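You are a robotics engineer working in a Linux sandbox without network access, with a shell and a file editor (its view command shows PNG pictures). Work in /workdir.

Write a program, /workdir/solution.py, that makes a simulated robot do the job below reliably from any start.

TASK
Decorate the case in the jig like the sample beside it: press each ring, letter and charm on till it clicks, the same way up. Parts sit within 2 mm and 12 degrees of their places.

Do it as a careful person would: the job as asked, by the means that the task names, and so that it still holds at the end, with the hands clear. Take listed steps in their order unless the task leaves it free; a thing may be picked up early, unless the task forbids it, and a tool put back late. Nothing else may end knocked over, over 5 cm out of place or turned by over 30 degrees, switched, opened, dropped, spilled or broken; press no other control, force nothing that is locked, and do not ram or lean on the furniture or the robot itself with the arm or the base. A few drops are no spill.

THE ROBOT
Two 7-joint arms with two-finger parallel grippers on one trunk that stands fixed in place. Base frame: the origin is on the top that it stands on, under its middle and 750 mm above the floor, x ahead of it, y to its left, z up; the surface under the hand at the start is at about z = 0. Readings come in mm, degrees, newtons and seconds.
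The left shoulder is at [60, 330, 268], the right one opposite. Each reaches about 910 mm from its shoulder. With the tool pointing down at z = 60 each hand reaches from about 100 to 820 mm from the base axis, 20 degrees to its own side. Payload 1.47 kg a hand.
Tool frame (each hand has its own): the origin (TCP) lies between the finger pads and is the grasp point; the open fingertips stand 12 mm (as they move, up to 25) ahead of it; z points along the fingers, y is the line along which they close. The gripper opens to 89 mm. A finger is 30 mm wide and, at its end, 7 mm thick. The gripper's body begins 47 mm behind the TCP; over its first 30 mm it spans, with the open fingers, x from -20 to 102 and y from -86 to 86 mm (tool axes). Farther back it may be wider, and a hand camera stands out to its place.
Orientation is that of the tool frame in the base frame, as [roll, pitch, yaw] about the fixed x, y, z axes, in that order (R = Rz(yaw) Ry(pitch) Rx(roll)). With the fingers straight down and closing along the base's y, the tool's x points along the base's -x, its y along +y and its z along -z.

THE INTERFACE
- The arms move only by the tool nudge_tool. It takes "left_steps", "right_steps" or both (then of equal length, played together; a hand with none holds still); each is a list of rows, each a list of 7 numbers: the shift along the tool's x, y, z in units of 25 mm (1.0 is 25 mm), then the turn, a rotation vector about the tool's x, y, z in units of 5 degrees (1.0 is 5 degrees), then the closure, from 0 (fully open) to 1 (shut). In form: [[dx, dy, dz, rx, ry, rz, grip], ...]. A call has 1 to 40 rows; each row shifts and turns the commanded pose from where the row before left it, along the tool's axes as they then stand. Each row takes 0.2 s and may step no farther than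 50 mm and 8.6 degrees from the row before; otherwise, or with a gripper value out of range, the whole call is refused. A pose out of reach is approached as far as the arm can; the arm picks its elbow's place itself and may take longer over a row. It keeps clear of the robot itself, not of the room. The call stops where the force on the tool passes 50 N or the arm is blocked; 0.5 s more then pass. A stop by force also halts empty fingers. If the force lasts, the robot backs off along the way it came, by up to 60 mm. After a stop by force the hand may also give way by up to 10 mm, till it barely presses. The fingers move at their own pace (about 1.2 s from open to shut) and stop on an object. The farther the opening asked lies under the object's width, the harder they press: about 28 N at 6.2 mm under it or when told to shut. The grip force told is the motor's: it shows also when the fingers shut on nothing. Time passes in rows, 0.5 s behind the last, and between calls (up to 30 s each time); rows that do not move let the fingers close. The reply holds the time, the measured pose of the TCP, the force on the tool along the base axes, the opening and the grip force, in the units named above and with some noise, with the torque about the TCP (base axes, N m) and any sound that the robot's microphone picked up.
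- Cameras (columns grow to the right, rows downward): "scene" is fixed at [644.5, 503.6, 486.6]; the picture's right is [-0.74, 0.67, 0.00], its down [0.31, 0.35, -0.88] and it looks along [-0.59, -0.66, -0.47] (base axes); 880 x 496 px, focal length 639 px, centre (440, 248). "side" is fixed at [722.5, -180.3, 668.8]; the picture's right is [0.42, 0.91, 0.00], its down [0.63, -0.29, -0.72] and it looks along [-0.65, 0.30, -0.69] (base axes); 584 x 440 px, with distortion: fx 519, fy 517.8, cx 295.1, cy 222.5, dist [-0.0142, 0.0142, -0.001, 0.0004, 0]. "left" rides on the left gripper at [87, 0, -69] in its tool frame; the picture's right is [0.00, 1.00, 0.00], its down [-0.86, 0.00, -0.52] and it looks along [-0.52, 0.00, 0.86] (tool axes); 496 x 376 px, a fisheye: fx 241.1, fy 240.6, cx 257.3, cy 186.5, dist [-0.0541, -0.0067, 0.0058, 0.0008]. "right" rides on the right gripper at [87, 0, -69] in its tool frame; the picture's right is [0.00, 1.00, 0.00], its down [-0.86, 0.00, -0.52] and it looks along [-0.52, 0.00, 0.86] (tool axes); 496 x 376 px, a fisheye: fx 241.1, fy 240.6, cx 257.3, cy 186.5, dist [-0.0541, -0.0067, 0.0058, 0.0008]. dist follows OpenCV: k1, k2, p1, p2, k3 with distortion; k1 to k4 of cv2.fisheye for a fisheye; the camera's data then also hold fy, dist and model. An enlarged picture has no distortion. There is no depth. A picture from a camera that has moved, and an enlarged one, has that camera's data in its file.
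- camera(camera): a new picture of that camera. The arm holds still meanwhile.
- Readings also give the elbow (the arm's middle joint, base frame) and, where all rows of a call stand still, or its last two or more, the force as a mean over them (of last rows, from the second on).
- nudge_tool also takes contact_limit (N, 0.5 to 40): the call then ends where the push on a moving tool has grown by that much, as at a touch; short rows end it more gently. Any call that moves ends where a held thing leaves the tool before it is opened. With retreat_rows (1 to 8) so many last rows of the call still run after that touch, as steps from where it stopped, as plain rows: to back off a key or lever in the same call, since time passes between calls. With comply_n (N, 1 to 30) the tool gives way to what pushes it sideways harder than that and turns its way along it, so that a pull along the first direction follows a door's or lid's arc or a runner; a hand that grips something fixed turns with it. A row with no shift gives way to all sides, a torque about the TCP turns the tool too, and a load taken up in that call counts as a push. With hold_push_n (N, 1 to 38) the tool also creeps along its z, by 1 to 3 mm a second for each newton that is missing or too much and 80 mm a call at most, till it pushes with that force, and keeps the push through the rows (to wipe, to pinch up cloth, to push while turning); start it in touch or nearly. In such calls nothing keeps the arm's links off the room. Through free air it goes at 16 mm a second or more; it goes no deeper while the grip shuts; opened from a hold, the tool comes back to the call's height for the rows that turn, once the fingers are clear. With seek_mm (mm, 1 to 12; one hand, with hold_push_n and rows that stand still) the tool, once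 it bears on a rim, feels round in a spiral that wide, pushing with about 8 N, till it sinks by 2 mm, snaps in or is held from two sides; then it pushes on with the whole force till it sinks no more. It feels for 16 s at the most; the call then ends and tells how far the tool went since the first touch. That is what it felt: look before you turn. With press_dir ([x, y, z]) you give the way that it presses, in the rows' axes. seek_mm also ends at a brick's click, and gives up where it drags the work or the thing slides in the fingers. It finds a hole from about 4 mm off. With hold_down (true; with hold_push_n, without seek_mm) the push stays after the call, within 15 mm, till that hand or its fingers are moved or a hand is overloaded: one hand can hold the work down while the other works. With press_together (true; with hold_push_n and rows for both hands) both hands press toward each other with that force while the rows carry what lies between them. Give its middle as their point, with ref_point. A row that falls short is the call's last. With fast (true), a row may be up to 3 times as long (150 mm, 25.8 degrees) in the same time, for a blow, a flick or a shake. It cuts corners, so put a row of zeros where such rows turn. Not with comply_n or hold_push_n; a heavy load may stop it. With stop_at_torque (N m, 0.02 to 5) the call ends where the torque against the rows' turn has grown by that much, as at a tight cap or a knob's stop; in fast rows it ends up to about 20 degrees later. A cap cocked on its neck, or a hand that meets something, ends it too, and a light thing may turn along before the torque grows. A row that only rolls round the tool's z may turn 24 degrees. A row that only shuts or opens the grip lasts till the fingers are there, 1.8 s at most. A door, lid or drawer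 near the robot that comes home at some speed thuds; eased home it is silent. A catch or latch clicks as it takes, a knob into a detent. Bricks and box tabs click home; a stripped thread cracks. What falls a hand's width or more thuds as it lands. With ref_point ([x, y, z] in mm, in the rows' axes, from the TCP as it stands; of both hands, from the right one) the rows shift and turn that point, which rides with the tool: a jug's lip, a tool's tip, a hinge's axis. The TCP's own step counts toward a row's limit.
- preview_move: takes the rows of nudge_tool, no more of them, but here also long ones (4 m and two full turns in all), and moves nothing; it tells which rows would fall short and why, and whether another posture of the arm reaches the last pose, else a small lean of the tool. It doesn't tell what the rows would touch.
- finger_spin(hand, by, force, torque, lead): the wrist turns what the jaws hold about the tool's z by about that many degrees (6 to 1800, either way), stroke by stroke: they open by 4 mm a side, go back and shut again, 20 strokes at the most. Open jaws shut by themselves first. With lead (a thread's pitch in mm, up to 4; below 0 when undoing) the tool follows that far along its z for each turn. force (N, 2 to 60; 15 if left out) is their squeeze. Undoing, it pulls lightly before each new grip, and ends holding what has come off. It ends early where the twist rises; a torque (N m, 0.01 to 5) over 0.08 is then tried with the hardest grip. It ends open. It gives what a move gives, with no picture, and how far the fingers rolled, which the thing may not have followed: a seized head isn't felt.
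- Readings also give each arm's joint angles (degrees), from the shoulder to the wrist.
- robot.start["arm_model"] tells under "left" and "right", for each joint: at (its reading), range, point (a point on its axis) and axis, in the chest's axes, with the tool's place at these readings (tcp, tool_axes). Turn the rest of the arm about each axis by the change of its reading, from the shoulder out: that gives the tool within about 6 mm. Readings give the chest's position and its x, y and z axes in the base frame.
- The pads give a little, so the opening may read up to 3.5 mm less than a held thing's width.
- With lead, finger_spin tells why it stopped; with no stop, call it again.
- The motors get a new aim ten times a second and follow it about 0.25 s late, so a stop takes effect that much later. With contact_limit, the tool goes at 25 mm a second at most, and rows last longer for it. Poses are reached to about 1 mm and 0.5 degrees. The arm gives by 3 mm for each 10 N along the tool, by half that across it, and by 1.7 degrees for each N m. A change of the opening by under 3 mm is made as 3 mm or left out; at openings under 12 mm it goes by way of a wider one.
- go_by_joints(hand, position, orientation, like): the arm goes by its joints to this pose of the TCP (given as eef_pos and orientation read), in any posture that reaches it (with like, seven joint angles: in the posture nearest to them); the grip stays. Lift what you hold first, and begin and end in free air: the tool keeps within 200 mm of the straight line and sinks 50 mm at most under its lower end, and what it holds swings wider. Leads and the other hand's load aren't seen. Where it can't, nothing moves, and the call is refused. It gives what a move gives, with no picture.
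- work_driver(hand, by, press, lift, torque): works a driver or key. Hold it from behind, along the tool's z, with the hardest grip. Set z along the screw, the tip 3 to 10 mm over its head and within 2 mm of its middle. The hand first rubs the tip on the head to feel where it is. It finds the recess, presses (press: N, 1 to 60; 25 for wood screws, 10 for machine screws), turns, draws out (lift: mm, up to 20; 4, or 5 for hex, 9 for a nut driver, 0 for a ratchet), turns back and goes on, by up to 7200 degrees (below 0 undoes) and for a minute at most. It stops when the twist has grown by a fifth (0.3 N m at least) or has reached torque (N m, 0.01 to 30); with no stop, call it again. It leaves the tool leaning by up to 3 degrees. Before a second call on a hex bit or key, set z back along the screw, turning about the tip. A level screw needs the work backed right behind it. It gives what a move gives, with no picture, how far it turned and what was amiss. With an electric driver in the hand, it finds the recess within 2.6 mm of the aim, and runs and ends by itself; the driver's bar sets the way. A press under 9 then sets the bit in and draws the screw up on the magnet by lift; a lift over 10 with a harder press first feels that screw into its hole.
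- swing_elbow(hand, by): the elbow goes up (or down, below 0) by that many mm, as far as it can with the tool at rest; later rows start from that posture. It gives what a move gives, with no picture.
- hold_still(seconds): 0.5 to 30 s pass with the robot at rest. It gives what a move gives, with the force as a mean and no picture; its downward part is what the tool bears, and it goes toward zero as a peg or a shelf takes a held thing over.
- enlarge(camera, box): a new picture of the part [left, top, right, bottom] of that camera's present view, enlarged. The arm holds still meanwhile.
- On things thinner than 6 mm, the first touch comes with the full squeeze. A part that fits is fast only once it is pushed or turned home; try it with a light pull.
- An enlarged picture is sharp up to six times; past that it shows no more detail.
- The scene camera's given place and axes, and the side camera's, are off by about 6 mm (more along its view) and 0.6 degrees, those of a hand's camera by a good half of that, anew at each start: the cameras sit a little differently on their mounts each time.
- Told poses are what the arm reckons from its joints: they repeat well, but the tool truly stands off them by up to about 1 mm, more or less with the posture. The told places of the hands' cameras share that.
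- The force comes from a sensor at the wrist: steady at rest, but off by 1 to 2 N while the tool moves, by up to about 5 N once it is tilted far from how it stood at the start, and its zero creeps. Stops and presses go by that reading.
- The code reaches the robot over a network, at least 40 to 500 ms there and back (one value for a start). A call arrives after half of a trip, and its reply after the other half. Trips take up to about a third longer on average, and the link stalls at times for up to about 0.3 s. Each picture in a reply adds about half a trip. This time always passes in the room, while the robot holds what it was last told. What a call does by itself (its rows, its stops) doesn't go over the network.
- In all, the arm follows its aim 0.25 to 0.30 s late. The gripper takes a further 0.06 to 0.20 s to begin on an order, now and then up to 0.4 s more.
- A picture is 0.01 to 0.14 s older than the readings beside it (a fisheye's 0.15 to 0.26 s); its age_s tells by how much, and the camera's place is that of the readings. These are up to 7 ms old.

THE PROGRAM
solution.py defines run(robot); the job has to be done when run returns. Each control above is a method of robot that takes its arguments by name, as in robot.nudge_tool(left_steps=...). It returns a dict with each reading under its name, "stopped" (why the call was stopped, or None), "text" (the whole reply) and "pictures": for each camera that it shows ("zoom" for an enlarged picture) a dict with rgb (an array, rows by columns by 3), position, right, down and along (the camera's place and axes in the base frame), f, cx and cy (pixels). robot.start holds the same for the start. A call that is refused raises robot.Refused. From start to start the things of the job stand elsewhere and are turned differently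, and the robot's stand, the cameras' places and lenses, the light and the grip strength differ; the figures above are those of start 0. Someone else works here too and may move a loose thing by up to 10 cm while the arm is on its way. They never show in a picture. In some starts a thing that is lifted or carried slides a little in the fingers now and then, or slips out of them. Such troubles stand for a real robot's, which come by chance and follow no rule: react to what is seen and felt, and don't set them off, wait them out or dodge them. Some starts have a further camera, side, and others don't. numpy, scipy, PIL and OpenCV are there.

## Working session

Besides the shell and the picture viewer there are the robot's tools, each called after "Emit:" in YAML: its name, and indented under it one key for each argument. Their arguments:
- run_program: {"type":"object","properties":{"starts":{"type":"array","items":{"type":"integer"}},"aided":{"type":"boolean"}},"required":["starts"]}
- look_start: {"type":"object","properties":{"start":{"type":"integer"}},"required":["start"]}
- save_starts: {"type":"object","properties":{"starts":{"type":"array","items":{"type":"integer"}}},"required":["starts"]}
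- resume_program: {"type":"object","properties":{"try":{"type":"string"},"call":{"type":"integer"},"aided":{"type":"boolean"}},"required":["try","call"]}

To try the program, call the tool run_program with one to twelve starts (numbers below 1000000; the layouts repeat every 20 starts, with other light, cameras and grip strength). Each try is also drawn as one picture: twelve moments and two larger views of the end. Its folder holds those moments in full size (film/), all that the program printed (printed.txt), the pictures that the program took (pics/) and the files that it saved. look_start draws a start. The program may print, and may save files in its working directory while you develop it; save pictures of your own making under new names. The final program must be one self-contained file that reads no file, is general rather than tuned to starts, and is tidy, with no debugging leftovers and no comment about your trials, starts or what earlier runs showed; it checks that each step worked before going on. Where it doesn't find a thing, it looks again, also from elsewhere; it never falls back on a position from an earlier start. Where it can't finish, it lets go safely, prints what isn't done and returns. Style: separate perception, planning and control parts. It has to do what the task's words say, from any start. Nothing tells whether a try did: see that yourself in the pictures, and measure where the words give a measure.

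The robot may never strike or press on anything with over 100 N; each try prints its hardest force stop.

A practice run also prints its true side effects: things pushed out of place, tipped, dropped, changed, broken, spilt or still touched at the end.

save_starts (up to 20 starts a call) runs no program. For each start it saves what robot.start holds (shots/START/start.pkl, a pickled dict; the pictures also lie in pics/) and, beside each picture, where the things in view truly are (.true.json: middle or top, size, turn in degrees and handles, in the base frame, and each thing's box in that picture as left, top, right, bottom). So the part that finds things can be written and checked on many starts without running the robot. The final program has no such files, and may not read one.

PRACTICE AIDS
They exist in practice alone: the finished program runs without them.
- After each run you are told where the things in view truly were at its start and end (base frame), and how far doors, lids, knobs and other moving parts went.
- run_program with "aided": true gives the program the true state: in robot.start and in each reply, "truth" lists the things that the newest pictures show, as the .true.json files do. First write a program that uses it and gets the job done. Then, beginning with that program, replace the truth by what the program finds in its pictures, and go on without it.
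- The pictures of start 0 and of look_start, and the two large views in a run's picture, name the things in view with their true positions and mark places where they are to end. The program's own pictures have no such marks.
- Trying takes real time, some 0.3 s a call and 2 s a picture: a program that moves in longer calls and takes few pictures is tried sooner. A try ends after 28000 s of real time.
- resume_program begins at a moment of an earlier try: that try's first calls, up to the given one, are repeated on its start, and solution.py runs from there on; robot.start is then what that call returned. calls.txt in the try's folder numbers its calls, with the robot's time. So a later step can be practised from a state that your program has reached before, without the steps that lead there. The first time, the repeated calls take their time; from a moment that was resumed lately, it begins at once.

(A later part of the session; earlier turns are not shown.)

```bash
cd /workdir && cat src/n_scout.py src/p_job.py
```

```text
# ---------------------------------------------------------------- control: looking

CASE_TOP_GUESS = 25.0           # until the fingers have felt it
LOOK_HEIGHT = 95.0              # TCP over the jig's case for a look straight down, clear of what stands around
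SURVEY_HEIGHT = 165.0
HOVER = 20.0                    # fingertips over the case's top while carrying
TRAVEL_OPENING = 28.0
VIEWPOINTS = ((40, 0), (70, 55), (70, -55))                     # the camera's way back and aside from a point
STATIONS = np.array([(-10, -45), (-10, 45), (70, 0), (30, -110)])     # and from a viewpoint, for closer looks
SEARCH_AREAS = [*product((-75, 45), (-105, 105, 0, -220, 220)), *product((-195, 165), (-105, 105, 0, -220, 220))]
SEARCH_AREAS.sort(key=lambda area: (max(map(abs, area)) > 110, area[1] == 0))


def vantage(point, height, yaw, back=0.0, aside=0.0):
    """The tool's pose that puts the camera over a point, set back from it and aside by so much."""
    return tool_down(at_height(point, height) + turn(yaw) @ [CAMERA_AHEAD - back, aside, 0], yaw)


class Scout:
    """Moves the hands' cameras about, and keeps what they have found."""

    def __init__(self, robot, crew):
        self.robot, self.crew = robot, crew
        self.jig = self.sample = None
        self.studs = []             # (shape, point in the axes of the jig's case)
        self.loose = []             # the parts that lie ready
        self.found = []             # all that ever did; what they stood on is still there
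        self.unsearched = []        # the areas in which more of them may lie
        self.viewpoints = cycle(VIEWPOINTS)
        self.viewpoint = None       # that of the present search
        self.case_top = {}          # for each calibrated arm, the height at which it feels the jig's case

    @property
    def level(self):
        return self.jig.pose.p[2]

    def watch(self, arm, point, height, yaw=None, viewpoint=(0, 0), then=()):
        """Put the camera over a point: at this yaw if the arm can and can go on to `then`, else at the easiest one."""
        poses = [vantage(point, height, (yaw or 0) + extra, *viewpoint) for extra in (0, 90, 180, 270)]
        wanted = poses[:1] if yaw is not None and arm.strain(poses[0]) < 1 else []
        for pose in wanted + sorted(poses[len(wanted):], key=arm.strain):
            if arm.reaches(pose, *then):
                return arm.move(pose)
        raise Setback(f"the {arm.hand} arm can't look at ({point[0]:.0f}, {point[1]:.0f})")

    def overviews(self):
        """Wide pictures of the table: those of the start, then from one place after the other."""
        for hand in HANDS:
            yield View(self.robot.start["pictures"][hand])
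        for point in ([270, -120], [270, 120], [430, -250], [430, 250], [220, -380], [220, 380], [560, 0]):
            arm = self.crew.call(self.crew.nearest(point)[0])
            with suppress(Setback):
                self.watch(arm, point, 300)
                yield arm.look_around()

    def find_jig_and_sample(self):
        for view in self.overviews():
            for jig, sample in permutations(find_cases(view, at_height([400, 0], CASE_TOP_GUESS), (400, 700)), 2):
                if jig.bare > 0.9 and sample.bare < 0.82 and distance(jig.pose.p, sample.pose.p) < 400:
                    self.jig, self.sample = jig, sample
                    return
        raise Setback("the jig and the sample weren't found")

    def calibrate(self, arm):
        """Correct the camera's mount from pictures of the studs all round, and its height by a touch."""
        self.crew.call(arm).open_to(0, now=False)
        middle, views = self.jig.pose.p, []
        yaws = sorted((self.jig.pose.yaw + extra for extra in (0, 90, 180, 270)),
                      key=lambda yaw: arm.wrist_angle(tool_down(middle, yaw)))
        for count, yaw in enumerate(yaws):
            stations = [(150, 45, 35 * (-1) ** count, 80), (LOOK_HEIGHT, 5, 0, 55), (65, 80, 0, 55)]
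            for height, back, aside, radius in stations[::(-1) ** count]:
                pose = vantage(middle, self.level + height, yaw, back, aside)
                if arm.strain(pose) < 1.1 and arm.reaches(pose):
                    arm.move(pose)
                    views.append(arm.look(middle, radius))
        fit = adjust_mount(views, self.jig) if len(views) >= 5 else None
        if fit is None or fit[2] > 0.5 or len(fit[1]) < 6:
            raise Setback(f"the {arm.hand} camera's pictures of the studs don't agree")
        mount, studs, _ = fit
        points = np.array([point for _, point in studs])
        seen_top = points[0, 2] - STUD.height
        felt_top = self.feel_case(arm, studs, seen_top)
        arm.mount = mount.shifted(views[0].told.R.T @ UP * (felt_top - seen_top))
        self.case_top[arm] = felt_top
        if not self.studs:
            self.jig.pose = Pose(at_height(middle, felt_top), self.jig.pose.R)
            self.studs = [(shape, at_height(self.jig.pose.inverse().apply(point), 0)) for shape, point in studs]

    def feel_case(self, arm, studs, seen_top):
        """The height of the case's top, by a light touch of the shut fingers where it is farthest from the studs."""
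        spots = self.jig.pose.apply([[x, y, 0] for x in range(-55, 56, 2) for y in range(-16, 17, 2)])
        spot = max(spots, key=lambda spot: min(distance(spot, point) - 1.5 * shape.radius for shape, point in studs))
        above = min((tool_down(at_height(spot, seen_top + TIP_REACH + 25), self.jig.pose.yaw + extra)
                     for extra in (0, 90, 180, 270)), key=arm.strain)
        arm.move(above)
        if not arm.feel(above.shifted(-45 * UP), TOUCH, 2.0):
            raise Setback(f"the {arm.hand} fingers didn't meet the case")
        felt = arm.tool.p[2] - TIP_REACH
        arm.open_to(TRAVEL_OPENING, now=False)
        arm.rise(felt + TIP_REACH + HOVER)
        return felt

    def surveyor(self, point):
        return self.crew.call(next(arm for arm in self.crew.nearest(point) if arm in self.case_top))

    def inspect(self, arm, middle, viewpoint, points):
        """Identify the parts near these points from close pictures, from further places as long as one isn't plain."""
        views, parts = [[] for _ in points], [None] * len(points)
        for count, station in enumerate(STATIONS + viewpoint):
            unsure = [i for i, part in enumerate(parts) if not (part and part.legible) and (part or count < 3)]
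            if not unsure:
                break
            with suppress(Setback):
                self.watch(arm, middle, self.level + SURVEY_HEIGHT, tool_yaw(arm.aim), station)
                for i in unsure:
                    views[i].append(arm.look(points[i], 28))
                    if len(views[i]) > 1:
                        parts[i] = fit_part(views[i] if parts[i] else views[i][-2:], points[i], 9) or parts[i]
        return parts

    def read_sample(self):
        """The places on the jig's case that get a part, each with the sample's part for it."""
        arm = self.surveyor(self.sample.pose.p)
        spots = np.array([spot for _, spot in self.studs])
        top, models = self.sample.pose.shifted(LETTER.height * UP), {}
        for viewpoint in VIEWPOINTS:
            unread = [i for i in range(len(spots)) if i not in models]
            if not unread:
                break
            self.watch(arm, top.p, self.level + SURVEY_HEIGHT + 30, None, viewpoint)
            pattern = lay_pattern(spots, spot_parts(arm.look(top.p, 100), [top], CASE_SIZE / 2 + 10), top)
            if pattern:
                parts = self.inspect(arm, top.p, viewpoint, pattern.apply(spots[unread]))
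                models.update((i, part) for i, part in zip(unread, parts) if part)
        if len(models) < 3:
            raise Setback("the sample's parts don't match the studs of the case")
        if len(models) < len(spots):
            print(f"The sample shows no part on {len(spots) - len(models)} of the studs; they stay bare.")
        self.sample.pose = fit_rigid(spots[list(models)], np.array([part.pose.p for part in models.values()]))
        return [Place(*self.studs[i], part, part.pose.yaw - self.sample.pose.yaw) for i, part in models.items()]

    def plan_search(self, near=None):
        """List the areas of the table to search: from `near` outward, or else those beside the jig first."""
        areas = [self.jig.pose @ Pose.level([x, y, 0], 0) for x, y in SEARCH_AREAS]
        if near is not None:
            areas.append(Pose(at_height(near, self.level), self.jig.pose.R))
            areas.sort(key=lambda area: distance(area.p, near))
        self.unsearched, self.viewpoint = areas, next(self.viewpoints)

    def search_on(self, places):
        """Add the loose parts that lie in the next area, on a post or low down, to those known."""
        def is_new(point):
            known = [part.pose for part in self.loose] + [self.jig.pose @ p.seated for p in places if p.done]
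            return not self.sample.holds(point) and all(np.linalg.norm(point - pose.p) > 7 for pose in known)

        area = self.unsearched.pop(0)
        arm = self.surveyor(area.p)
        with suppress(Setback):
            self.watch(arm, area.p, self.level + SURVEY_HEIGHT + 20, None, self.viewpoint)
            levels = [area.shifted(5 * UP), Pose(at_height(area.p, LETTER.height + 4), area.R)]
            spotted = filter(is_new, spot_parts(arm.look(area.p, 95), levels, (76, 72)))
            for part in self.inspect(arm, area.p, self.viewpoint, list(spotted)):
                if part and 2 < part.pose.p[2] < self.level + HOVER and is_new(part.pose.p):
                    self.loose.append(part)
                    self.found.append(part)

    def obstacles(self, part, places):
        """Points of what stands around a loose part."""
        others = [rim(other.shape, other.pose) for other in self.found if distance(other.pose.p, part.pose.p) > 9]
        on_case = [self.jig.pose.apply(points) for points in neighbourhood(None, places)]
        return np.vstack([self.jig.rim, self.sample.rim, *others, *on_case])

    def part_for(self, place, places):
        """Hand out the nearest loose part that suits a place; search on while there is none."""
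        seat = self.jig.pose @ place.seated
        while True:
            options = {part: same_way_up(part, place.model, seat.yaw) for part in self.loose}
            fitting = [part for part in self.loose if suits(options[part], place.model)]
            if fitting:
                part = min(fitting, key=lambda part: distance(part.pose.p, seat.p))
                self.loose.remove(part)
                return options[part]
            if not self.unsearched:
                self.loose = []
                place.attempts += 1
                raise Setback("no loose part for it was found")
            self.search_on(places)

    def sight_studs(self, arm, places, middle, radius):
        """Where a picture of this much of the case shows the studs of these places, as far as they are bare."""
        self.jig.pose = Pose(at_height(self.jig.pose.p, self.case_top[arm]), self.jig.pose.R)
        expected = self.jig.pose.apply([place.spot + STUD.height * UP for place in places])
        points = np.array([sighting.pose.p for sighting in find_studs(arm.look(middle, radius), self.jig)])
        return {places[i]: points[j] - expected[i] for i, j in pair_up(expected, points, 7, 1.5)[1]}

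    def sight_stud(self, arm, place, places, yaw):
        """Look straight down at a place, and bring the case's pose up to date by its stud."""
        for extra in (0, 180):
            target = (self.jig.pose @ place.tip).p
            self.watch(arm, target, self.level + LOOK_HEIGHT, yaw + extra)
            shifts = self.sight_studs(arm, [other for other in places if not other.done], target, 40)
            if place in shifts:
                self.jig.pose = self.jig.pose.shifted(shifts[place])
                return
            self.find_jig_again(arm)
        raise Setback("its stud isn't to be seen")

    def bare_places(self, places):
        """Those of these places on which close pictures show no part, but the stud."""
        arm = self.surveyor(self.jig.pose.p)
        seats = [(self.jig.pose @ place.seated).p for place in places]
        parts = self.inspect(arm, self.jig.pose.p, VIEWPOINTS[0], seats)
        return [place for place, seat, part in zip(places, seats, parts)
                if not (part and distance(part.pose.p, seat) < 4) and self.sight_studs(arm, [place], seat, 40)]

    def find_jig_again(self, arm):
        self.watch(arm, self.jig.pose.p, self.level + SURVEY_HEIGHT + 60, None, (70, 0))
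        cases = find_cases(arm.look(self.jig.pose.p, 200), self.jig.pose.p, (200, 200))
        for case in sorted(cases, key=lambda case: distance(case.pose.p, self.jig.pose.p))[:1]:
            if distance(case.pose.p, self.jig.pose.p) < 120 and not self.sample.holds(case.pose.p):
                yaw = self.jig.pose.yaw + wrap(case.pose.yaw - self.jig.pose.yaw, 180)
                self.jig.pose = Pose.level(case.pose.p, yaw)

    def sight_part(self, arm, part, hover):
        """Measure a part anew, from straight above and then from the pose in which the fingers wait over it."""
        self.watch(arm, part.pose.p, self.level + LOOK_HEIGHT, tool_yaw(hover), then=[hover])
        views = [arm.look(part.pose.p, 22)]
        arm.move(hover)
        views.append(arm.look(part.pose.p, 22))
        return fit_part(views, part.pose.p, 5, [part.shape])

    def sight_held(self, arm, shape, held):
        view = arm.look(arm.tool.apply(held.p), 24)
        return fit_held(view, shape, arm.tool, held)


# ---------------------------------------------------------------- control: fitting the parts

PRESS_FORCES = (16, 24, 32, 40)
MOUTH_DROP = 0.65               # a part whose hole has found the stud rests at least this much lower
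ASIDE = 2.7                     # this far off the stud's middle, a part is sure to rest on the stud's top
SEARCH = np.pad(np.vstack([[0, 0], polygon(1.4, 6), polygon([2.8, 2.4], 12)]), ((0, 0), (0, 1)))
MAX_ATTEMPTS = 4


@dataclass
class Hold:
    """A part between the fingers."""
    arm: Arm
    grip: Grip
    pose: Pose                  # in the tool's axes
    origin: Pose                # where it was taken from
    seen_off: np.ndarray        # how far from `pose` the camera showed it when it was taken

    def tool(self, target):
        """The tool's pose that puts the part at `target`."""
        return target @ self.pose.inverse()


class Job:
    """Takes the parts to their places, one by one."""

    def __init__(self, robot):
        self.crew = Crew(robot)
        self.scout = Scout(robot, self.crew)
        self.places = []
        self.hold = None

    def prepare(self):
        """Find the two cases, measure the jig with each arm, and read from the sample what goes where."""
        for arm in self.crew.arms:
            arm.open_to(TRAVEL_OPENING, now=False)
        self.scout.find_jig_and_sample()
        for arm in 2 * self.crew.nearest(self.scout.jig.pose.p):
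            try:
                if arm not in self.scout.case_top:
                    self.scout.calibrate(arm)
            except Setback as trouble:
                print("Setback in measuring the jig:", trouble)
                self.recover()
                with suppress(Setback):
                    self.scout.find_jig_again(arm)
        if not self.scout.case_top:
            raise Setback("neither arm could measure the jig")
        self.places = self.scout.read_sample()

    def decorate(self):
        """Fill the places; after a setback, look around where it came and try anew."""
        self.scout.plan_search()
        while waiting := [place for place in assembly_order(self.places) if place.attempts < MAX_ATTEMPTS]:
            place = waiting[0]
            place.attempts += 1
            try:
                self.transfer(place, self.scout.part_for(place, self.places))
            except Setback as trouble:
                print(f"Setback with {place}: {trouble}")
                self.scout.plan_search(self.recover())
                self.scout.search_on(self.places)

    def recover(self):
        """Empty the hands and take them clear of the table; gives the point over which the trouble came."""
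        arm = self.crew.busy
        arm.aim = tool_down(arm.tool.p, tool_yaw(arm.tool))
        if self.hold and arm.holding:
            with suppress(Setback):
                arm.rise(self.over(arm.aim).p[2])
                arm.move(self.over(self.hold.tool(self.hold.origin)), 25)
            arm.feel(Pose(at_height(arm.aim.p, TIP_REACH - 5), arm.aim.R), TOUCH)
            arm.open_to(arm.opening + 2 * RELEASE_GAP)
        self.hold = None
        point = arm.tool.p
        with suppress(Setback):
            arm.rise(self.over(arm.aim).p[2])
        arm.open_to(TRAVEL_OPENING, now=False)
        return point

    def choose(self, place, part):
        """The arm, grip and camera side that leave most room, strain least and haven't failed, among those in reach."""
        seat = self.scout.jig.pose @ place.seated
        obstacles = self.scout.obstacles(part, self.places)
        options = {}
        for worth, grip in rated_grips(place, self.places):
            worth = min(worth, grip.room(part.pose, obstacles, RELEASE_GAP))
            for arm, side in product(self.scout.case_top, (90, -90)):
                way = arm, grip.direction, side
                strain = max(arm.strain(grip.tool(pose, side)) for pose in (part.pose, seat))
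                cost = strain ** 2 + 3 * (strain > 1) + place.tried.count(way) - min(worth, 2.5) - 0.3 * worth
                options[way] = min(options.get(way, (np.inf, None)), (cost, grip), key=itemgetter(0))
        for way in sorted(options, key=lambda way: options[way][0]):
            (arm, _, side), grip = way, options[way][1]
            pick, put = grip.tool(part.pose, side), grip.tool(seat, side)
            if self.crew.call(arm).reaches(self.over(pick), pick, self.over(pick), self.over(put), put):
                place.tried.append(way)
                return arm, grip, side
        raise Setback("no arm reaches both it and its place")

    def over(self, pose):
        return Pose(at_height(pose.p, self.scout.level + TIP_REACH + HOVER), pose.R)

    def transfer(self, place, part):
        arm, grip, side = self.choose(place, part)
        yaw = tool_yaw(grip.tool(self.scout.jig.pose @ place.seated, side))
        covers_stud = distance(part.pose.p, self.scout.jig.pose.apply(place.spot)) < part.shape.radius + 8
        if not covers_stud:
            self.scout.sight_stud(arm, place, self.places, yaw)
        self.pick(arm, place, part, grip, side)
        if covers_stud:
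            self.scout.sight_stud(arm, place, self.places, yaw)
        self.find_mouth(place)
        self.press_home(place)

    def pick(self, arm, place, part, grip, side):
        spare = grip.room(part.pose, self.scout.obstacles(part, self.places), RELEASE_GAP)
        opening = grip.width + 2 * np.clip(RELEASE_GAP + spare - 1, RELEASE_GAP, PICK_GAP)
        arm.open_to(opening, now=False)
        seen = self.scout.sight_part(arm, part, self.over(grip.tool(part.pose, side)))
        if seen is None:
            raise Setback("the part is no longer where it was")
        part = same_way_up(seen, place.model, part.pose.yaw)
        grasp = grip.tool(part.pose, side)
        if arm.feel(grasp.shifted(9 * UP), TOUCH) or arm.feel(grasp, TOUCH):
            raise Setback("the fingers met something")
        held = grasp.inverse() @ part.pose
        held = held.shifted(((arm.tool.inverse() @ part.pose).p - held.p) * [1, 0, 1])
        arm.open_to(0)
        if abs(arm.opening - grip.width) > 2:
            arm.open_to(opening)
            raise Setback("the fingers missed the part")
        self.hold = Hold(arm, grip, held, part.pose, self.scout.sight_held(arm, part.shape, held))
        arm.rise(self.over(grasp).p[2])

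    def touch_down(self, goal, lift):
        """Take the held part to `lift` over the tool's pose `goal` and lower it; gives how far over that it rests."""
        arm = self.hold.arm
        above = goal.shifted(lift * UP)
        blocked = any(arm.feel(pose, TOUCH) for pose in (Pose(at_height(arm.aim.p, above.p[2]), goal.R), above))
        touched = blocked or arm.feel(goal.shifted(-4 * UP), TOUCH, 1.5)
        if not arm.holding:
            raise Setback("the part slipped out of the fingers")
        return arm.tool.p[2] - goal.p[2] if touched else -np.inf

    def find_mouth(self, place):
        """Carry the held part to its place, and feel about until it sinks onto the stud."""
        hold, arm, stud = self.hold, self.hold.arm, place.stud.height
        seat = self.scout.jig.pose @ place.seated
        aside = self.scout.jig.pose.R @ roomy_side(place, self.places, hold.grip, ASIDE)
        first = hold.tool(seat).shifted(aside)
        arm.move(self.over(first), 25)
        if not arm.holding:
            raise Setback("the part slipped out of the fingers")
        slide = (self.scout.sight_held(arm, hold.grip.shape, hold.pose) - hold.seen_off)[0]
        slide *= abs(slide) > 1.2
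        goals = [first.shifted(-slide / 2 * first.R[:, 0])]
        arm.clicked = False
        rests = [self.touch_down(goals[0], stud + 4 + abs(slide))]
        if not -2.5 < rests[0] - stud < 2.5 + abs(slide):
            raise Setback("the part didn't come to rest on the stud")
        if slide:
            hold.pose = hold.pose.shifted([slide - (rests[0] - stud), 0, 0])
        for offset in SEARCH:
            goals.append(hold.tool(seat).shifted(offset))
            rests.append(self.touch_down(goals[-1], rests[0] + 3))
            lowest = int(np.argmin(rests))
            mouth = max(rest for rest in rests if rest <= rests[lowest] + stud + 0.5) - MOUTH_DROP
            if arm.clicked or rests[-1] == rests[lowest] < mouth:
                return
            if rests[lowest] < mouth:
                rests[lowest] = self.touch_down(goals[lowest], rests[-1] + 3)
                if rests[lowest] < mouth:
                    return
        raise Setback("the part's hole didn't find the stud")

    def press(self, arm, forces):
        """Press straight down, harder and harder, until it clicks or the tool has sunk too far."""
        floor = arm.tool.p[2] - 1.6
        for force in forces:
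            if arm.clicked or arm.tool.p[2] < floor:
                break
            arm.feel(arm.aim.shifted(-25 * UP), force, 1.5)

    def press_home(self, place):
        """Press the part on while it is held and, if that isn't enough, with the shut fingertips."""
        arm = self.hold.arm
        self.press(arm, PRESS_FORCES)
        self.hold = None
        place.done = arm.clicked
        arm.open_to(arm.opening + 2 * RELEASE_GAP)
        arm.rise(self.over(arm.aim).p[2])
        if not arm.clicked:
            seat = self.scout.jig.pose @ place.seated
            tips = tool_down(seat.p + TIP_REACH * UP, tool_yaw(arm.aim))
            arm.open_to(0)
            if not arm.feel(tips.shifted(7 * UP), TOUCH) and arm.feel(tips.shifted(-2 * UP), TOUCH, 1.5):
                self.press(arm, PRESS_FORCES[1:])
            place.done = arm.clicked
            arm.rise(self.over(arm.aim).p[2])
            arm.open_to(TRAVEL_OPENING, now=False)
        if not place.done:
            raise Setback("the part didn't click")

    def check(self):
        """Look the case over; a place whose part has come off is open again."""
        for place in self.scout.bare_places([place for place in self.places if place.done]):
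            place.done = False

    def finish(self):
        self.recover()
        for arm in sorted(self.crew.arms, key=lambda arm: arm is not self.crew.busy):
            arm.park()
        undone = [place for place in self.places if not place.done]
        for place in undone:
            print("Not done:", place)
        print(f"{len(self.places) - len(undone)} of {len(self.places)} parts are on." if self.places else
              "Not done: no part is on.")


def run(robot):
    job = Job(robot)
    try:
        job.prepare()
        job.decorate()
        job.check()
        job.decorate()
    except (Setback, robot.Refused) as trouble:
        print("Stopped:", trouble)
    job.finish()
```

```bash
cd /workdir && cat dev/debug.py && cat dev/t16.py && cat dev/lib.py && cat dev/build.sh && cat dev/ed.py
```

```text
# ---- dev only
import pickle, time as _time
np.set_printoptions(precision=2, suppress=True, linewidth=200)
_views=[]; _last={}; _log=open('log.txt','w')
def _p(*a): print(*a,file=_log,flush=True)
def _both(*a): print(*a)
def _rv(R): return Rotation.from_matrix(R).as_rotvec(degrees=True)
def _st(arm):
    r=arm.reading; h=arm.hand
    return f"t{r['time']:.0f} F {r[h+'_contact_force']} w {arm.opening} {'CLICK' if arm.clicked else ''}"
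def _truth(arm,point,within=25):
    t=_last.get('truth') or []
    if isinstance(t,dict): t=t.get('things',[])
    return [(x['name'],x['centre'],x.get('yaw'),x.get('tilt')) for x in t if 'centre' in x and distance(x['centre'],point)<within and 'case' not in x['name']]
_look=Arm.look
def look(self,point,radius):
    v=_look(self,point,radius)
    _views.append(dict(hand=self.hand,point=np.array(point),t=self.reading['time'],truth=_last.get('truth'),tool=(self.tool.p,self.tool.R),mount=(self.mount.p,self.mount.R),pic=dict(rgb=cv2.imencode('.png',v.rgb)[1],position=v.told.p,right=v.told.R[:,0],down=v.told.R[:,1],along=v.told.R[:,2],f=v.focal[0],cx=v.centre[0]+.5,cy=v.centre[1]+.5)))
    v.index=len(_views)-1
    return v
Arm.look=look
def _wrap(owner,name,show):
    f=owner[name] if isinstance(owner,dict) else getattr(owner,name)
    def g(*a,**k):
        r=f(*a,**k); show(r,*a,**k); return r
    if isinstance(owner,dict): owner[name]=g
    else: setattr(owner,name,g)
def _send(r,arm,rows,**o):
    heard=[l for l in arm.reading['text'].splitlines() if 'heard' in l and 'snap' not in l]
    if heard or (r and 'as much as was asked' not in r): _both('   !',arm.hand,_st(arm),arm.tool.p,r,heard)
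_wrap(Arm,'send',_send)
_wrap(globals(),'adjust_mount',lambda r,views,case: _p('mount',len(views),r and (r[0].p,_rv(r[0].R),len(r[1]),r[1][0][1][2].round(1),round(r[2],2))))
_wrap(Scout,'calibrate',lambda r,s,arm: _p('calibrated',arm.hand,round(s.case_top[arm],2),'t',arm.reading['time']))
_wrap(Scout,'read_sample',lambda r,s: _p('sample',s.sample.pose.p,round(s.sample.pose.yaw,1),'jig',s.jig.pose.p,round(s.jig.pose.yaw,1),''.join(f"\n   {p.model.shape.name:12}{p.spot[:2]} {wrap(p.yaw,p.model.shape.period or 1e-9):.1f} {s.sample.pose.inverse().apply(p.model.pose.p)-p.spot} q {p.model.score:.2f} {np.linalg.norm(tint(p.model.face)):.0f}" for p in r)))
_wrap(Scout,'inspect',lambda r,s,arm,m,vp,pts: _p('inspect',arm.hand,m.round(),'t',arm.reading['time'],'view',len(_views),[f"{p.shape.name}{p.pose.p.round(1)}{p.score:.2f}" if p else f"None{q.round()}" for p,q in zip(r,pts)]))
_wrap(Scout,'part_for',lambda r,s,place,places: _p(f"== {place} likeness {r.print_likeness(place.model):.2f} {r.hue_likeness(place.model):.2f} t {s.crew.busy.reading['time']:.0f}"))
_wrap(Scout,'sight_stud',lambda r,s,arm,place,*a: _p('    stud',s.jig.pose.apply(place.spot),'view',len(_views)-1))
_wrap(Scout,'sight_part',lambda r,s,arm,part,h: _p('    part',part.pose.p,r and (r.pose.p-part.pose.p,round(r.pose.yaw,1)),_truth(arm,part.pose.p)))
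_wrap(Scout,'sight_held',lambda r,s,arm,shape,held: _p('    held',held.p,'seen off',r[:2],'at',arm.tool.apply(held.p),_truth(arm,arm.tool.apply(held.p),12),'view',len(_views)-1))
_wrap(Job,'pick',lambda r,j,arm,place,part,grip,side: _p(f"PICK {place} {arm.hand} yaw {tool_yaw(arm.aim):.0f} dir {grip.direction} off {grip.offset} part {j.hold.origin.p} {j.hold.origin.yaw:.1f} view {len(_views)-1}",_st(arm)))
_wrap(Job,'touch_down',lambda r,j,goal,lift: _p(f'    touch {r:.2f} err',(j.hold.arm.tool.p-goal.p)[:2],_st(j.hold.arm)))
_feel=Arm.feel
def feel(self,goal,limit,step=3.0):
    p0=self.tool.p; r=_feel(self,goal,limit,step)
    if limit>TOUCH: _p('    press',limit,self.tool.p-p0,_st(self))
    return r
Arm.feel=feel
_wrap(Arm,'park',lambda r,a: a.reading is not _last.get(a.hand) and (_last.update({a.hand:a.reading}),_p('  parked',a.hand,np.round(a.reading[a.hand+'_joint angles']))))
_wrap(Job,'recover',lambda r,j: _p('RECOVER',r,_st(j.crew.busy),'view',len(_views)))
class _Proxy:
    def __init__(self,r): self._r=r
    def __getattr__(self,n): return getattr(self._r,n)
    def enlarge(self,**k):
        r=self._r.enlarge(**k); _last['truth']=r.get('truth'); return r
_print=print
def print(*a,**k):
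    _print(*a,**k)
    if 'file' not in k: _print('>>',*a,file=_log,flush=True)
_run=run
def run(robot):
    t=_time.process_time()
    try: _run(_Proxy(robot))
    finally:
        pickle.dump(_views,open('views.pkl','wb')); print('cpu',round(_time.process_time()-t),'views',len(_views)); _log.close()
from data import *
sq=S.LETTER.corners
FL=[(0.9, 0.2), (0.95, 0.55), (1, 1.5), (1, 6.5), (0.95, 7.5), (0.9, 7.8)]
variants={'new':S.LETTER,'old':S.Shape('letter',sq,8,[(0.855,0)],FL,90,(0,90)),'two':S.Shape('letter',sq,8,[(0.855,0),(0.97,0.8)],FL[2:],90,(0,90)),
 'bevel':S.Shape('letter',sq,8,[(0.97,0.8)],FL[2:],90,(0,90))}
res={k:[] for k in variants}
for run in RUNS[1:]:
    V=views(S,run); held=[]; name=''
    for l in open(f'runs/{run}/log.txt'):
        if l.startswith('=='): held=[]; name=l
        m=re.search(r'held \[(.*?)\] seen off .* view (\d+)',l)
        if m and 'letter' in name:
            held.append((np.array(m[1].split(),float),V[int(m[2])]))
            if len(held)==2:
                for k,sh in variants.items():
                    o=[S.fit_held(v,sh,v.tool,S.Pose(p,S.TOOL_DOWN)) for p,v in held]
                    res[k].append([o[0][0],o[1][0],o[1][0]-o[0][0]])
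for k,r in res.items():
    r=np.array(r); print(k,len(r),'mean',r.mean(0),'std',r.std(0),'max',np.abs(r).max(0))
import glob, pickle, sys, os
ROOT='/workdir'
def load_src(pattern='src/[a-w]_*.py'):
    ns={'__name__':'sol'}
    import types
    m=types.ModuleType('sol'); sys.modules['sol']=m
    for f in sorted(glob.glob(os.path.join(ROOT,pattern))):
        exec(compile(open(f).read(),f,'exec'),m.__dict__)
    return m
def sheet(ims,out,cols,size=None,labels=None):
    import cv2, numpy as np
    if size: ims=[cv2.resize(i,(size,int(size*i.shape[0]/i.shape[1])),interpolation=cv2.INTER_AREA) for i in ims]
    h=max(i.shape[0] for i in ims); w=max(i.shape[1] for i in ims)
    W=np.zeros((h*((len(ims)+cols-1)//cols),w*cols,3),np.uint8)
    for k,i in enumerate(ims):
        y,x=h*(k//cols),w*(k%cols); W[y:y+i.shape[0],x:x+i.shape[1]]=i
        if labels: cv2.putText(W,labels[k],(x+3,y+14),0,0.45,(255,255,0),1)
    cv2.imwrite(out,W[...,::-1])
def overlay(S,sg,zoom=None,size=330,col=(0,255,0)):
    import cv2, numpy as np
    v=sg.view; pts,_=sg.shape.visible_edges(sg.pose.inverse().apply(v.camera.p)); px=v.project(sg.pose.apply(pts))
    c=(px.min(0)+px.max(0))/2; h=(px.max(0)-px.min(0)).max()*0.65; k=size/(2*h)
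    M=np.array([[k,0,size/2-k*c[0]],[0,k,size/2-k*c[1]]])
    im=cv2.warpAffine(v.rgb,M,(size,size),flags=cv2.INTER_CUBIC)
    for p in (px@M[:,:2].T+M[:,2])[::2]: cv2.circle(im,(int(p[0]*16),int(p[1]*16)),12,col,-1,cv2.LINE_AA,4)
    return im
def shape_of(S,name):
    key={'lens':'lens ring','letter':'letter','holder':'ring holder','gem':'gem','star':'star','heart':'heart','flower':'flower'}
    n=[v for k,v in key.items() if k in name][0]
    return [s for s in S.PART_SHAPES if s.name==n][0]
def views(S,run):
    import cv2
    out=[]
    for d in pickle.load(open(f'{ROOT}/runs/{run}/views.pkl','rb')):
        pic=dict(d['pic']); pic['rgb']=cv2.imdecode(pic['rgb'],1)
        v=S.View(pic,S.Pose(*d['mount'])); v.tool=S.Pose(*d['tool']); v.point=d['point']; v.hand=d['hand']; v.truth=d.get('truth'); v.t=d.get('t'); v.mount=S.Pose(*d['mount']); out.append(v)
    return out
def picks(S,run):
    import re, numpy as np
    out=[]
    for l in open(f'{ROOT}/runs/{run}/log.txt'):
        m=re.match(r'PICK the (.*) at .* part \[(.*)\] (\S+) view (\d+)',l)
        if m: out.append(([s for s in S.PART_SHAPES if s.name==m[1]][0],np.array(m[2].split(),float),float(m[3]),int(m[4])))
    return out
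#!/bin/bash
cd /workdir
cat src/[a-w]_*.py > /tmp/final.py; python3 dev/check.py /tmp/final.py long
if [ "$1" = final ]; then cp /tmp/final.py solution.py; else cat /tmp/final.py dev/debug.py $@ > solution.py; fi
python3 -c "exec(compile(open('solution.py').read().replace(\"open('log.txt','w')\",'None'),'s','exec'),{'__name__':'__main__'})"; wc -l solution.py
def edit(p,*pairs):
    s=open(p).read()
    for a,b in pairs:
        assert s.count(a)==1,(p,a,s.count(a))
        s=s.replace(a,b)
    open(p,'w').write(s)
def between(p,a,b):
    s=open(p).read(); i=s.index(a); return s[i:s.index(b,i)] if b else s[i:]
```

```bash
cd /workdir && cat runs/021_start7/log.txt | head -150; ls runs/021_start7
```

```text
  parked right [ 19. -49. -30. 138. -22.  87.  -1.]
mount 12 (array([ 3.37,  4.57, -3.13]), array([ 0.32, -0.01,  0.02]), 15, np.float64(36.5), np.float64(0.16))
calibrated left 30.7 t 57.2
  parked left [-30. -40.   3. 139.   2.  81. -28.]
mount 12 (array([ 0.2 , -2.75,  0.63]), array([0.51, 0.03, 0.23]), 15, np.float64(25.7), np.float64(0.21))
calibrated right 30.9 t 114.3
inspect right [ 272. -342.   33.] t 129.4 view 55 ['lens ring[ 335.8 -323.2   23.1]0.95', 'lens ring[ 293.8 -323.1   22.8]0.97', 'lens ring[ 314.8 -323.1   22.8]0.96', 'heart[ 207.3 -318.    23.7]0.88', 'letter[ 238.5 -345.1   24.3]0.77', 'ring holder[ 207.5 -345.    24.6]0.85', 'letter[ 238.5 -326.8   24.2]0.84', 'letter[ 238.5 -363.3   24.1]0.83', 'letter[ 267.6 -354.2   24.3]0.88', 'flower[ 207.4 -372.2   23.7]0.73', 'letter[ 267.7 -317.9   24.4]0.88', 'letter[ 267.6 -372.4   24.3]0.77', 'letter[ 267.7 -336.2   24.3]0.90', 'gem[ 301.7 -363.2   24.7]0.80', 'star[ 333.9 -363.3   23.9]0.78']
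sample [ 275.46 -349.53   23.95] -0.0 jig [ 275.  -143.    30.7] 0.0 
   lens ring   [60.16 26.36] -0.0 [ 0.2   0.   -0.81] q 0.95 12
   lens ring   [18.01 26.4 ] -0.0 [ 0.32  0.01 -1.17] q 0.97 16
   lens ring   [39.01 26.36] -0.0 [ 0.35  0.06 -1.18] q 0.96 12
   heart       [-67.49  31.31] -0.1 [-0.67  0.18 -0.26] q 0.88 56
   letter      [-36.72   4.38] -0.1 [-0.2  -0.03  0.31] q 0.77 36
   ring holder [-67.45   4.42] -0.0 [-0.49  0.07  0.64] q 0.85 5
   letter      [-36.72  22.38] -0.1 [-0.23  0.31  0.3 ] q 0.84 45
   letter      [-36.76 -13.6 ] 0.1 [-0.16 -0.15  0.18] q 0.83 100
   letter      [-7.95 -4.61] -0.1 [ 0.1  -0.09  0.31] q 0.88 84
   flower      [-67.54 -22.44] -0.1 [-0.52 -0.26 -0.23] q 0.73 35
   letter      [-7.91 31.35] -0.2 [0.11 0.28 0.45] q 0.88 67
   letter      [ -7.94 -22.6 ] 0.1 [ 0.14 -0.24  0.33] q 0.77 43
   letter      [-7.91 13.38] -0.1 [ 0.13 -0.08  0.39] q 0.90 85
   gem         [ 26.04 -13.66] 0.2 [0.22 0.02 0.78] q 0.80 106
   star        [ 57.76 -13.69] 0.0 [ 0.7  -0.06 -0.03] q 0.78 68
  parked right [ 19. -49. -30. 138. -22.  86.  -1.]
inspect left [ 200. -248.   31.] t 178.8 view 68 ['letter[ 221.2 -267.9   33.4]0.92', 'letter[ 221.  -220.    34.4]0.91', 'heart[ 170.9 -267.8   33.6]0.93', 'star[ 171.2 -219.9   33.5]0.84', 'letter[ 271.  -267.9   34.2]0.94', 'flower[ 270.9 -220.    34.2]0.83']
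inspect left [200. -38.  31.] t 203.5 view 79 ['lens ring[221.4 -55.7  32.9]0.97', 'letter[171.4  -5.7  34.1]0.93', 'ring holder[221.4  -5.8  34.5]0.89', 'lens ring[271.3  -5.7  32.4]0.96', 'letter[271.3 -55.6  34.4]0.88']
== the letter at (-37, 4) mm from the case's middle likeness 0.99 0.98 t 204
    stud [ 238.61 -139.11   30.7 ] view 79
    part [271.3  -55.59  34.41] (array([ 0.1 ,  0.3 , -0.77]), np.float64(-0.1)) [('green letter tile', [271.0, -55.0, 30.0], -90.0, 0)]
    held [ 0.32  0.   18.16] seen off [0.06 0.11] at [271.01 -55.19  33.74] [('green letter tile', [271.0, -55.0, 30.0], -90.0, 0)] view 82
PICK the letter at (-37, 4) mm from the case's middle left yaw 90 dir 0 off 0 part [271.4  -55.29  33.64] -0.1 view 82 t230 F [0.6, -0.4, 0.0] w 14.7 
    held [ 0.32  0.   18.16] seen off [0.1 0.5] at [ 236.1  -138.59   57.04] [('green letter tile', [236.0, -139.0, 53.0], -90.0, 1)] view 83
    touch 1.94 err [-0.01 -0.42] t237 F [0.4, -0.4, 1.2] w 14.7 
    touch 0.84 err [0.39 0.19] t241 F [0.2, 0.1, 1.1] w 14.7 
    press 16 [0. 0. 0.] t243 F [0.2, 0.5, 2.2] w 14.7 
    press 24 [-0.1  0.2 -1.1] t245 F [0.4, 0.3, 2.2] w 14.7 CLICK
== the ring holder at (-67, 4) mm from the case's middle likeness 0.40 0.98 t 248
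    stud [ 207.69 -139.37   30.7 ] view 84
    part [221.37  -5.78  34.52] (array([-0.18,  0.1 , -0.46]), np.float64(0.0)) [('finger ring holder', [221.0, -5.0, 30.0], -90.0, 0)]
    held [-0.08  0.   18.44] seen off [-0.34  0.04] at [221.22  -5.6   34.06] [('finger ring holder', [221.0, -5.0, 30.0], -90.0, 0)] view 87
PICK the ring holder at (-67, 4) mm from the case's middle left yaw -180 dir 90 off 0 part [221.19  -5.68  34.06] 0.0 view 87 t266 F [0.5, -0.6, 0.5] w 26.8 CLICK
    held [-0.08  0.   18.44] seen off [-0.17  0.12] at [ 208.42 -136.63   56.46] [('finger ring holder', [208.0, -136.0, 52.0], -90.0, 0)] view 88
    touch 2.86 err [0.94 0.07] t273 F [0.3, 0.0, 1.1] w 26.8 
    touch 1.56 err [0.13 0.07] t277 F [0.5, -0.3, 1.1] w 26.8 
    press 16 [ 0.  -0.1 -0.1] t279 F [0.2, 0.7, 2.2] w 26.8 
    press 24 [ 0.1  0.  -0.9] t282 F [0.3, 0.9, 1.7] w 26.8 CLICK
== the flower at (-68, -22) mm from the case's middle likeness 0.99 1.00 t 285
    stud [ 207.73 -166.12   30.7 ] view 89
    part [ 270.94 -220.02   34.2 ] (array([0.35, 0.44, 0.1 ]), np.float64(-0.0)) [('flower charm', [271.0, -219.0, 30.0], -90.0, 0)]
    held [-6.73 -0.   18.92] seen off [0.06 0.05] at [ 271.28 -219.64   34.4 ] [('flower charm', [271.0, -219.0, 30.0], -90.0, 0)] view 92
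PICK the flower at (-68, -22) mm from the case's middle left yaw 60 dir 150 off 7 part [ 271.29 -219.59   34.3 ] -0.0 view 92 t303 F [0.4, -0.4, 0.6] w 16.7 CLICK
    held [-6.73 -0.   18.92] seen off [0.19 0.35] at [ 210.58 -167.24   56.4 ] [('flower charm', [210.0, -166.0, 52.0], -90.0, 0)] view 93
    touch 2.78 err [-0.08 -0.81] t310 F [0.4, -0.6, 0.2] w 16.7 
    touch 1.78 err [-0.34 -0.66] t314 F [0.6, -0.2, 1.1] w 16.7 
    press 16 [0. 0. 0.] t316 F [0.2, -0.2, 1.6] w 16.7 
    press 24 [ 0.3 -0.2 -0.5] t319 F [0.5, 1.6, 3.3] w 16.7 
    press 32 [-0.2 -0.2 -2.6] t322 F [-0.3, 1.6, 4.1] w 16.7 CLICK
== the letter at (-8, 31) mm from the case's middle likeness 0.98 1.00 t 326
    stud [ 267.5  -112.49   30.7 ] view 94
    part [ 221.16 -267.87   33.41] (array([0.32, 0.02, 1.8 ]), np.float64(0.0)) [('red letter tile', [221.0, -267.0, 30.0], -90.0, 0)]
    held [-0.14  0.   18.39] seen off [0.4  0.27] at [ 221.57 -267.86   35.21] [('red letter tile', [221.0, -267.0, 30.0], -90.0, 0)] view 97
PICK the letter at (-8, 31) mm from the case's middle left yaw 90 dir 0 off 0 part [ 221.48 -267.86   35.21] 0.0 view 97 t342 F [0.5, -0.6, 0.1] w 14.7 CLICK
    held [-0.14  0.   18.39] seen off [0.3  0.46] at [ 270.07 -112.46   56.51] [('red letter tile', [270.0, -112.0, 51.0], -90.0, 0)] view 98
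    touch 3.61 err [ 0.6  -0.36] t348 F [0.3, -0.2, 0.7] w 14.7 
    touch 2.31 err [-0.1  -0.27] t353 F [0.7, -0.3, 1.1] w 14.7 
    press 16 [ 0.  -0.1  0. ] t355 F [0.3, 0.5, 2.2] w 14.7 
    press 24 [ 0.4 -0.1 -1.3] t357 F [0.7, 0.1, 2.3] w 14.7 CLICK
== the letter at (-8, 13) mm from the case's middle likeness 0.99 1.00 t 360
    stud [ 267.68 -129.95   30.7 ] view 99
    part [ 270.97 -267.94   34.18] (array([0.39, 0.06, 0.72]), np.float64(-0.0)) [('yellow letter tile', [271.0, -267.0, 30.0], -90.0, 0)]
    held [-6.92  0.   18.  ] seen off [0.42 1.18] at [ 271.53 -267.88   35.1 ] [('yellow letter tile', [271.0, -267.0, 30.0], -90.0, 0)] view 102
PICK the letter at (-8, 13) mm from the case's middle left yaw 90 dir 0 off -7 part [ 271.37 -267.88   34.9 ] -0.0 view 102 t376 F [0.3, -0.1, 0.6] w 14.7 CLICK
    held [-6.92  0.   18.  ] seen off [0.82 1.21] at [ 270.63 -129.88   56.7 ] [('yellow letter tile', [270.0, -129.0, 51.0], -90.0, 0)] view 103
    touch 4.00 err [ 0.33 -0.23] t382 F [0.3, 0.0, 1.5] w 14.7 
    touch 2.60 err [0.23 0.07] t386 F [0.4, -0.3, 0.5] w 14.7 
    press 16 [ 0.2 -1.1 -0.3] t388 F [0.1, 0.2, 2.2] w 14.7 
    press 24 [-0.4  0.6 -0.9] t391 F [0.4, 0.4, 1.9] w 14.7 CLICK
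== the letter at (-8, -5) mm from the case's middle likeness 0.99 1.00 t 394
    stud [ 267.93 -148.39   30.7 ] view 104
    part [171.43  -5.7   34.1 ] (array([-0.3 ,  0.41, -0.62]), np.float64(-0.0)) [('yellow letter tile', [171.0, -5.0, 30.0], -90.0, 0)]
    held [-7.21 -0.   19.12] seen off [-0.18  0.69] at [170.91  -5.29  33.38] [('yellow letter tile', [171.0, -5.0, 30.0], -90.0, 0)] view 107
PICK the letter at (-8, -5) mm from the case's middle left yaw 90 dir 0 off -7 part [171.13  -5.29  33.48] -0.0 view 107 t410 F [0.4, -0.4, 0.4] w 14.7 CLICK
    held [-7.21 -0.   19.12] seen off [-0.02  0.86] at [ 265.18 -148.49   56.08] [('yellow letter tile', [265.0, -148.0, 52.0], -90.0, 0)] view 108
    touch 1.88 err [ 0.48 -0.21] t417 F [0.0, -0.4, 1.1] w 14.7 
    touch 1.08 err [-0.22  0.5 ] t421 F [0.0, -0.1, 0.8] w 14.7 
    press 16 [ 0.  -0.2 -0.2] t422 F [-0.2, -0.3, 0.8] w 14.7 
    press 24 [ 0.   0.  -0.4] t425 F [0.0, -0.2, 0.9] w 14.7 
    press 32 [-0.1  0.4 -1.1] t428 F [-0.6, 0.7, 2.3] w 14.7 CLICK
== the letter at (-37, 22) mm from the case's middle likeness 0.98 1.00 t 431
    stud [ 238.58 -121.19   30.7 ] view 109
    part [ 221.02 -219.99   34.44] (array([ 0.08,  0.74, -0.65]), np.float64(0.0)) [('blue letter tile', [221.0, -219.0, 30.0], -90.0, 0)]
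    held [ 6.52  0.   17.41] seen off [0.29 0.54] at [ 221.26 -219.25   33.8 ] [('blue letter tile', [221.0, -219.0, 30.0], -90.0, 0)] view 112
PICK the letter at (-37, 22) mm from the case's middle left yaw 90 dir 0 off 7 part [ 221.1  -219.25   33.8 ] 0.0 view 112 t447 F [0.1, -0.7, 0.3] w 14.7 CLICK
    held [ 6.52  0.   17.41] seen off [0.5  0.31] at [ 235.96 -121.45   57.6 ] [('blue letter tile', [236.0, -121.0, 53.0], -90.0, 0)] view 113
    touch 2.79 err [ 0.91 -0.14] t453 F [1.7, -0.1, 0.8] w 14.7 
    touch 1.69 err [-0.29 -0.14] t457 F [0.2, -0.1, 0.9] w 14.7 
    press 16 [ 0.   0.  -0.1] t459 F [-0.5, 0.0, 1.6] w 14.7 
    press 24 [ 0.1  0.2 -1.7] t462 F [-0.5, 0.1, 2.1] w 14.7 CLICK
  parked left [-30. -40.   4. 140.   2.  81. -28.]
inspect right [ 320. -248.   31.] t 484.4 view 119 ['lens ring[ 321.7 -219.3   32.6]0.97', 'letter[ 321.5 -267.3   34.1]0.92']
  parked right [ 19. -49. -30. 138. -22.  87.  -1.]
inspect left [320. -38.  31.] t 508.9 view 126 ['lens ring[271.6  -5.8  31.8]0.97', 'letter[321.5 -55.7  33.7]0.90', 'gem[321.6  -5.7  33.6]0.87']
== the letter at (-8, -23) mm from the case's middle likeness 1.00 1.00 t 509
    stud [ 268.04 -166.21   30.7 ] view 126
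    part [321.49 -55.72  33.67] (array([-0.17,  0.22,  0.15]), np.float64(0.0)) [('blue letter tile', [321.0, -55.0, 30.0], -90.0, 0)]
    held [-6.63  0.   18.87] seen off [-0.03  0.2 ] at [320.96 -55.5   33.92] [('blue letter tile', [320.0, -55.0, 30.0], -90.0, 0)] view 129
PICK the letter at (-8, -23) mm from the case's middle left yaw 90 dir 0 off -7 part [321.32 -55.5   33.82] 0.0 view 129 t532 F [0.5, -0.1, 0.5] w 14.7 CLICK
    held [-6.63  0.   18.87] seen off [-0.4 -0.1] at [ 269.69 -165.4    55.95] [('blue letter tile', [270.0, -165.0, 52.0], -90.0, 0)] view 130
    touch 2.23 err [ 0.05 -0.46] t540 F [0.8, 0.0, 1.3] w 14.7 
    touch 0.93 err [-0.15 -0.16] t544 F [0.5, -0.2, 1.5] w 14.7 
    press 16 [-0.2  0.2 -0.9] t546 F [0.6, -0.7, 0.1] w 14.7 CLICK
== the letter at (-37, -14) mm from the case's middle likeness 1.00 1.00 t 549
  parked left [-30. -40.   3. 140.   2.  81. -28.]
    stud [ 239.07 -156.64   30.9 ] view 131
    part [ 321.48 -267.34   34.1 ] (array([0.17, 0.28, 0.75]), np.float64(-0.1)) [('orange letter tile', [321.0, -267.0, 30.0], -90.0, 0)]
    held [ 7.47  0.   18.34] seen off [-0.16  0.77] at [ 322.24 -267.06   34.85] [('orange letter tile', [322.0, -267.0, 30.0], -90.0, 0)] view 134
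PICK the letter at (-37, -14) mm from the case's middle right yaw -90 dir 0 off -7 part [ 321.66 -267.06   34.85] -0.1 view 134 t576 F [-0.5, 0.0, 0.4] w 14.7 
    held [ 7.47  0.   18.34] seen off [-0.29 -0.74] at [ 242.15 -156.33   56.96] [('orange letter tile', [242.0, -157.0, 52.0], -90.0, 0)] view 135
    touch 2.96 err [0.42 0.61] t583 F [-0.2, 0.3, 1.4] w 14.7 
    touch 3.46 err [0.42 0.31] t587 F [-0.8, 0.8, 0.2] w 14.7 
    touch 3.36 err [-0.68  0.11] t590 F [-3.1, 1.1, 0.5] w 14.7 
    touch 2.06 err [0.12 0.3 ] t595 F [-0.8, 0.0, 1.2] w 14.7 
    press 16 [-0.1  0.2 -0.5] t596 F [-1.0, 0.1, 0.8] w 14.7 
    press 24 [-0.1 -0.2  0.1] t598 F [-1.6, -0.6, 3.7] w 14.7 
    press 32 [ 0.  -0.2 -1. ] t601 F [-1.6, -1.4, 4.9] w 14.7 CLICK
== the heart at (-67, 31) mm from the case's middle likeness 0.68 0.99 t 604
  parked right [ 19. -49. -30. 138. -22.  87.  -0.]
    stud [ 208.15 -111.01   30.7 ] view 136
    part [ 170.91 -267.82   33.56] (array([-0.07,  0.36, -0.24]), np.float64(-0.1)) [('heart charm', [171.0, -267.0, 30.0], -90.0, 0)]
    held [ 7.02 -0.45 18.49] seen off [-0.24  0.14] at [ 170.89 -267.56   33.42] [('heart charm', [171.0, -267.0, 30.0], -90.0, 0)] view 139
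PICK the heart at (-67, 31) mm from the case's middle left yaw 90 dir 0 off 7 part [ 170.84 -267.46   33.32] -0.1 view 139 t629 F [0.7, -1.0, 0.6] w 16.7 CLICK
    held [ 7.02 -0.45 18.49] seen off [0.11 0.49] at [ 210.79 -110.26   57.22] [('heart charm', [210.0, -110.0, 54.0], -90.0, 1)] view 140
    touch 1.81 err [-0.22  0.3 ] t637 F [0.5, -0.2, 1.1] w 16.7 
    touch 0.61 err [-0.22 -0.11] t641 F [0.0, -1.3, 1.1] w 16.7 
    press 16 [ 0.1 -0.5 -0.2] t643 F [-0.2, -1.4, 2.1] w 16.7 
    press 24 [-0.1  0.4 -0.1] t646 F [-0.4, -1.0, 3.4] w 16.7 
    press 32 [-0.4 -0.3 -1.5] t648 F [-0.5, -0.6, 4.0] w 16.7 CLICK
== the lens ring at (18, 26) mm from the case's middle likeness 0.96 0.99 t 651
  parked left [-30. -40.   3. 139.   2.  81. -28.]
    stud [ 294.   -115.39   30.9 ] view 141
    part [221.36 -55.71  32.88] (array([ 0.3 ,  0.97, -0.09]), np.float64(0.0)) [('lens ring', [221.0, -55.0, 29.0], -90.0, 0)]
    held [-3.95 -0.   20.99] seen off [0.62 0.2 ] at [221.66 -55.31  32.89] [('lens ring', [221.0, -56.0, 29.0], -90.0, 2)] view 144
PICK the lens ring at (18, 26) mm from the case's middle right yaw 180 dir 90 off -3.5 part [221.66 -54.74  32.79] 0.0 view 144 t675 F [-0.4, 0.1, 0.1] w 17.6 CLICK
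    held [-3.95 -0.   20.99] seen off [0.57 0.05] at [ 293.66 -118.91   54.69] [('lens ring', [293.0, -119.0, 51.0], -90.0, 2)] view 145
    touch 3.21 err [ 0.74 -0.11] t682 F [-0.4, 0.0, 0.0] w 17.6 
    touch 2.11 err [ 0.45 -0.01] t686 F [-0.1, 0.2, 0.6] w 17.6 
    press 16 [ 0.2  0.  -0.2] t688 F [-0.9, -0.5, 2.5] w 17.6 
    press 24 [-0.2 -0.2 -1.4] t690 F [-0.8, -0.4, 0.4] w 17.6 CLICK
== the lens ring at (39, 26) mm from the case's middle likeness 0.49 0.91 t 693
    stud [ 315.2  -115.57   30.9 ] view 146
calls.txt
film
film.png
log.txt
pics
printed.txt
solution.py
views.pkl
```

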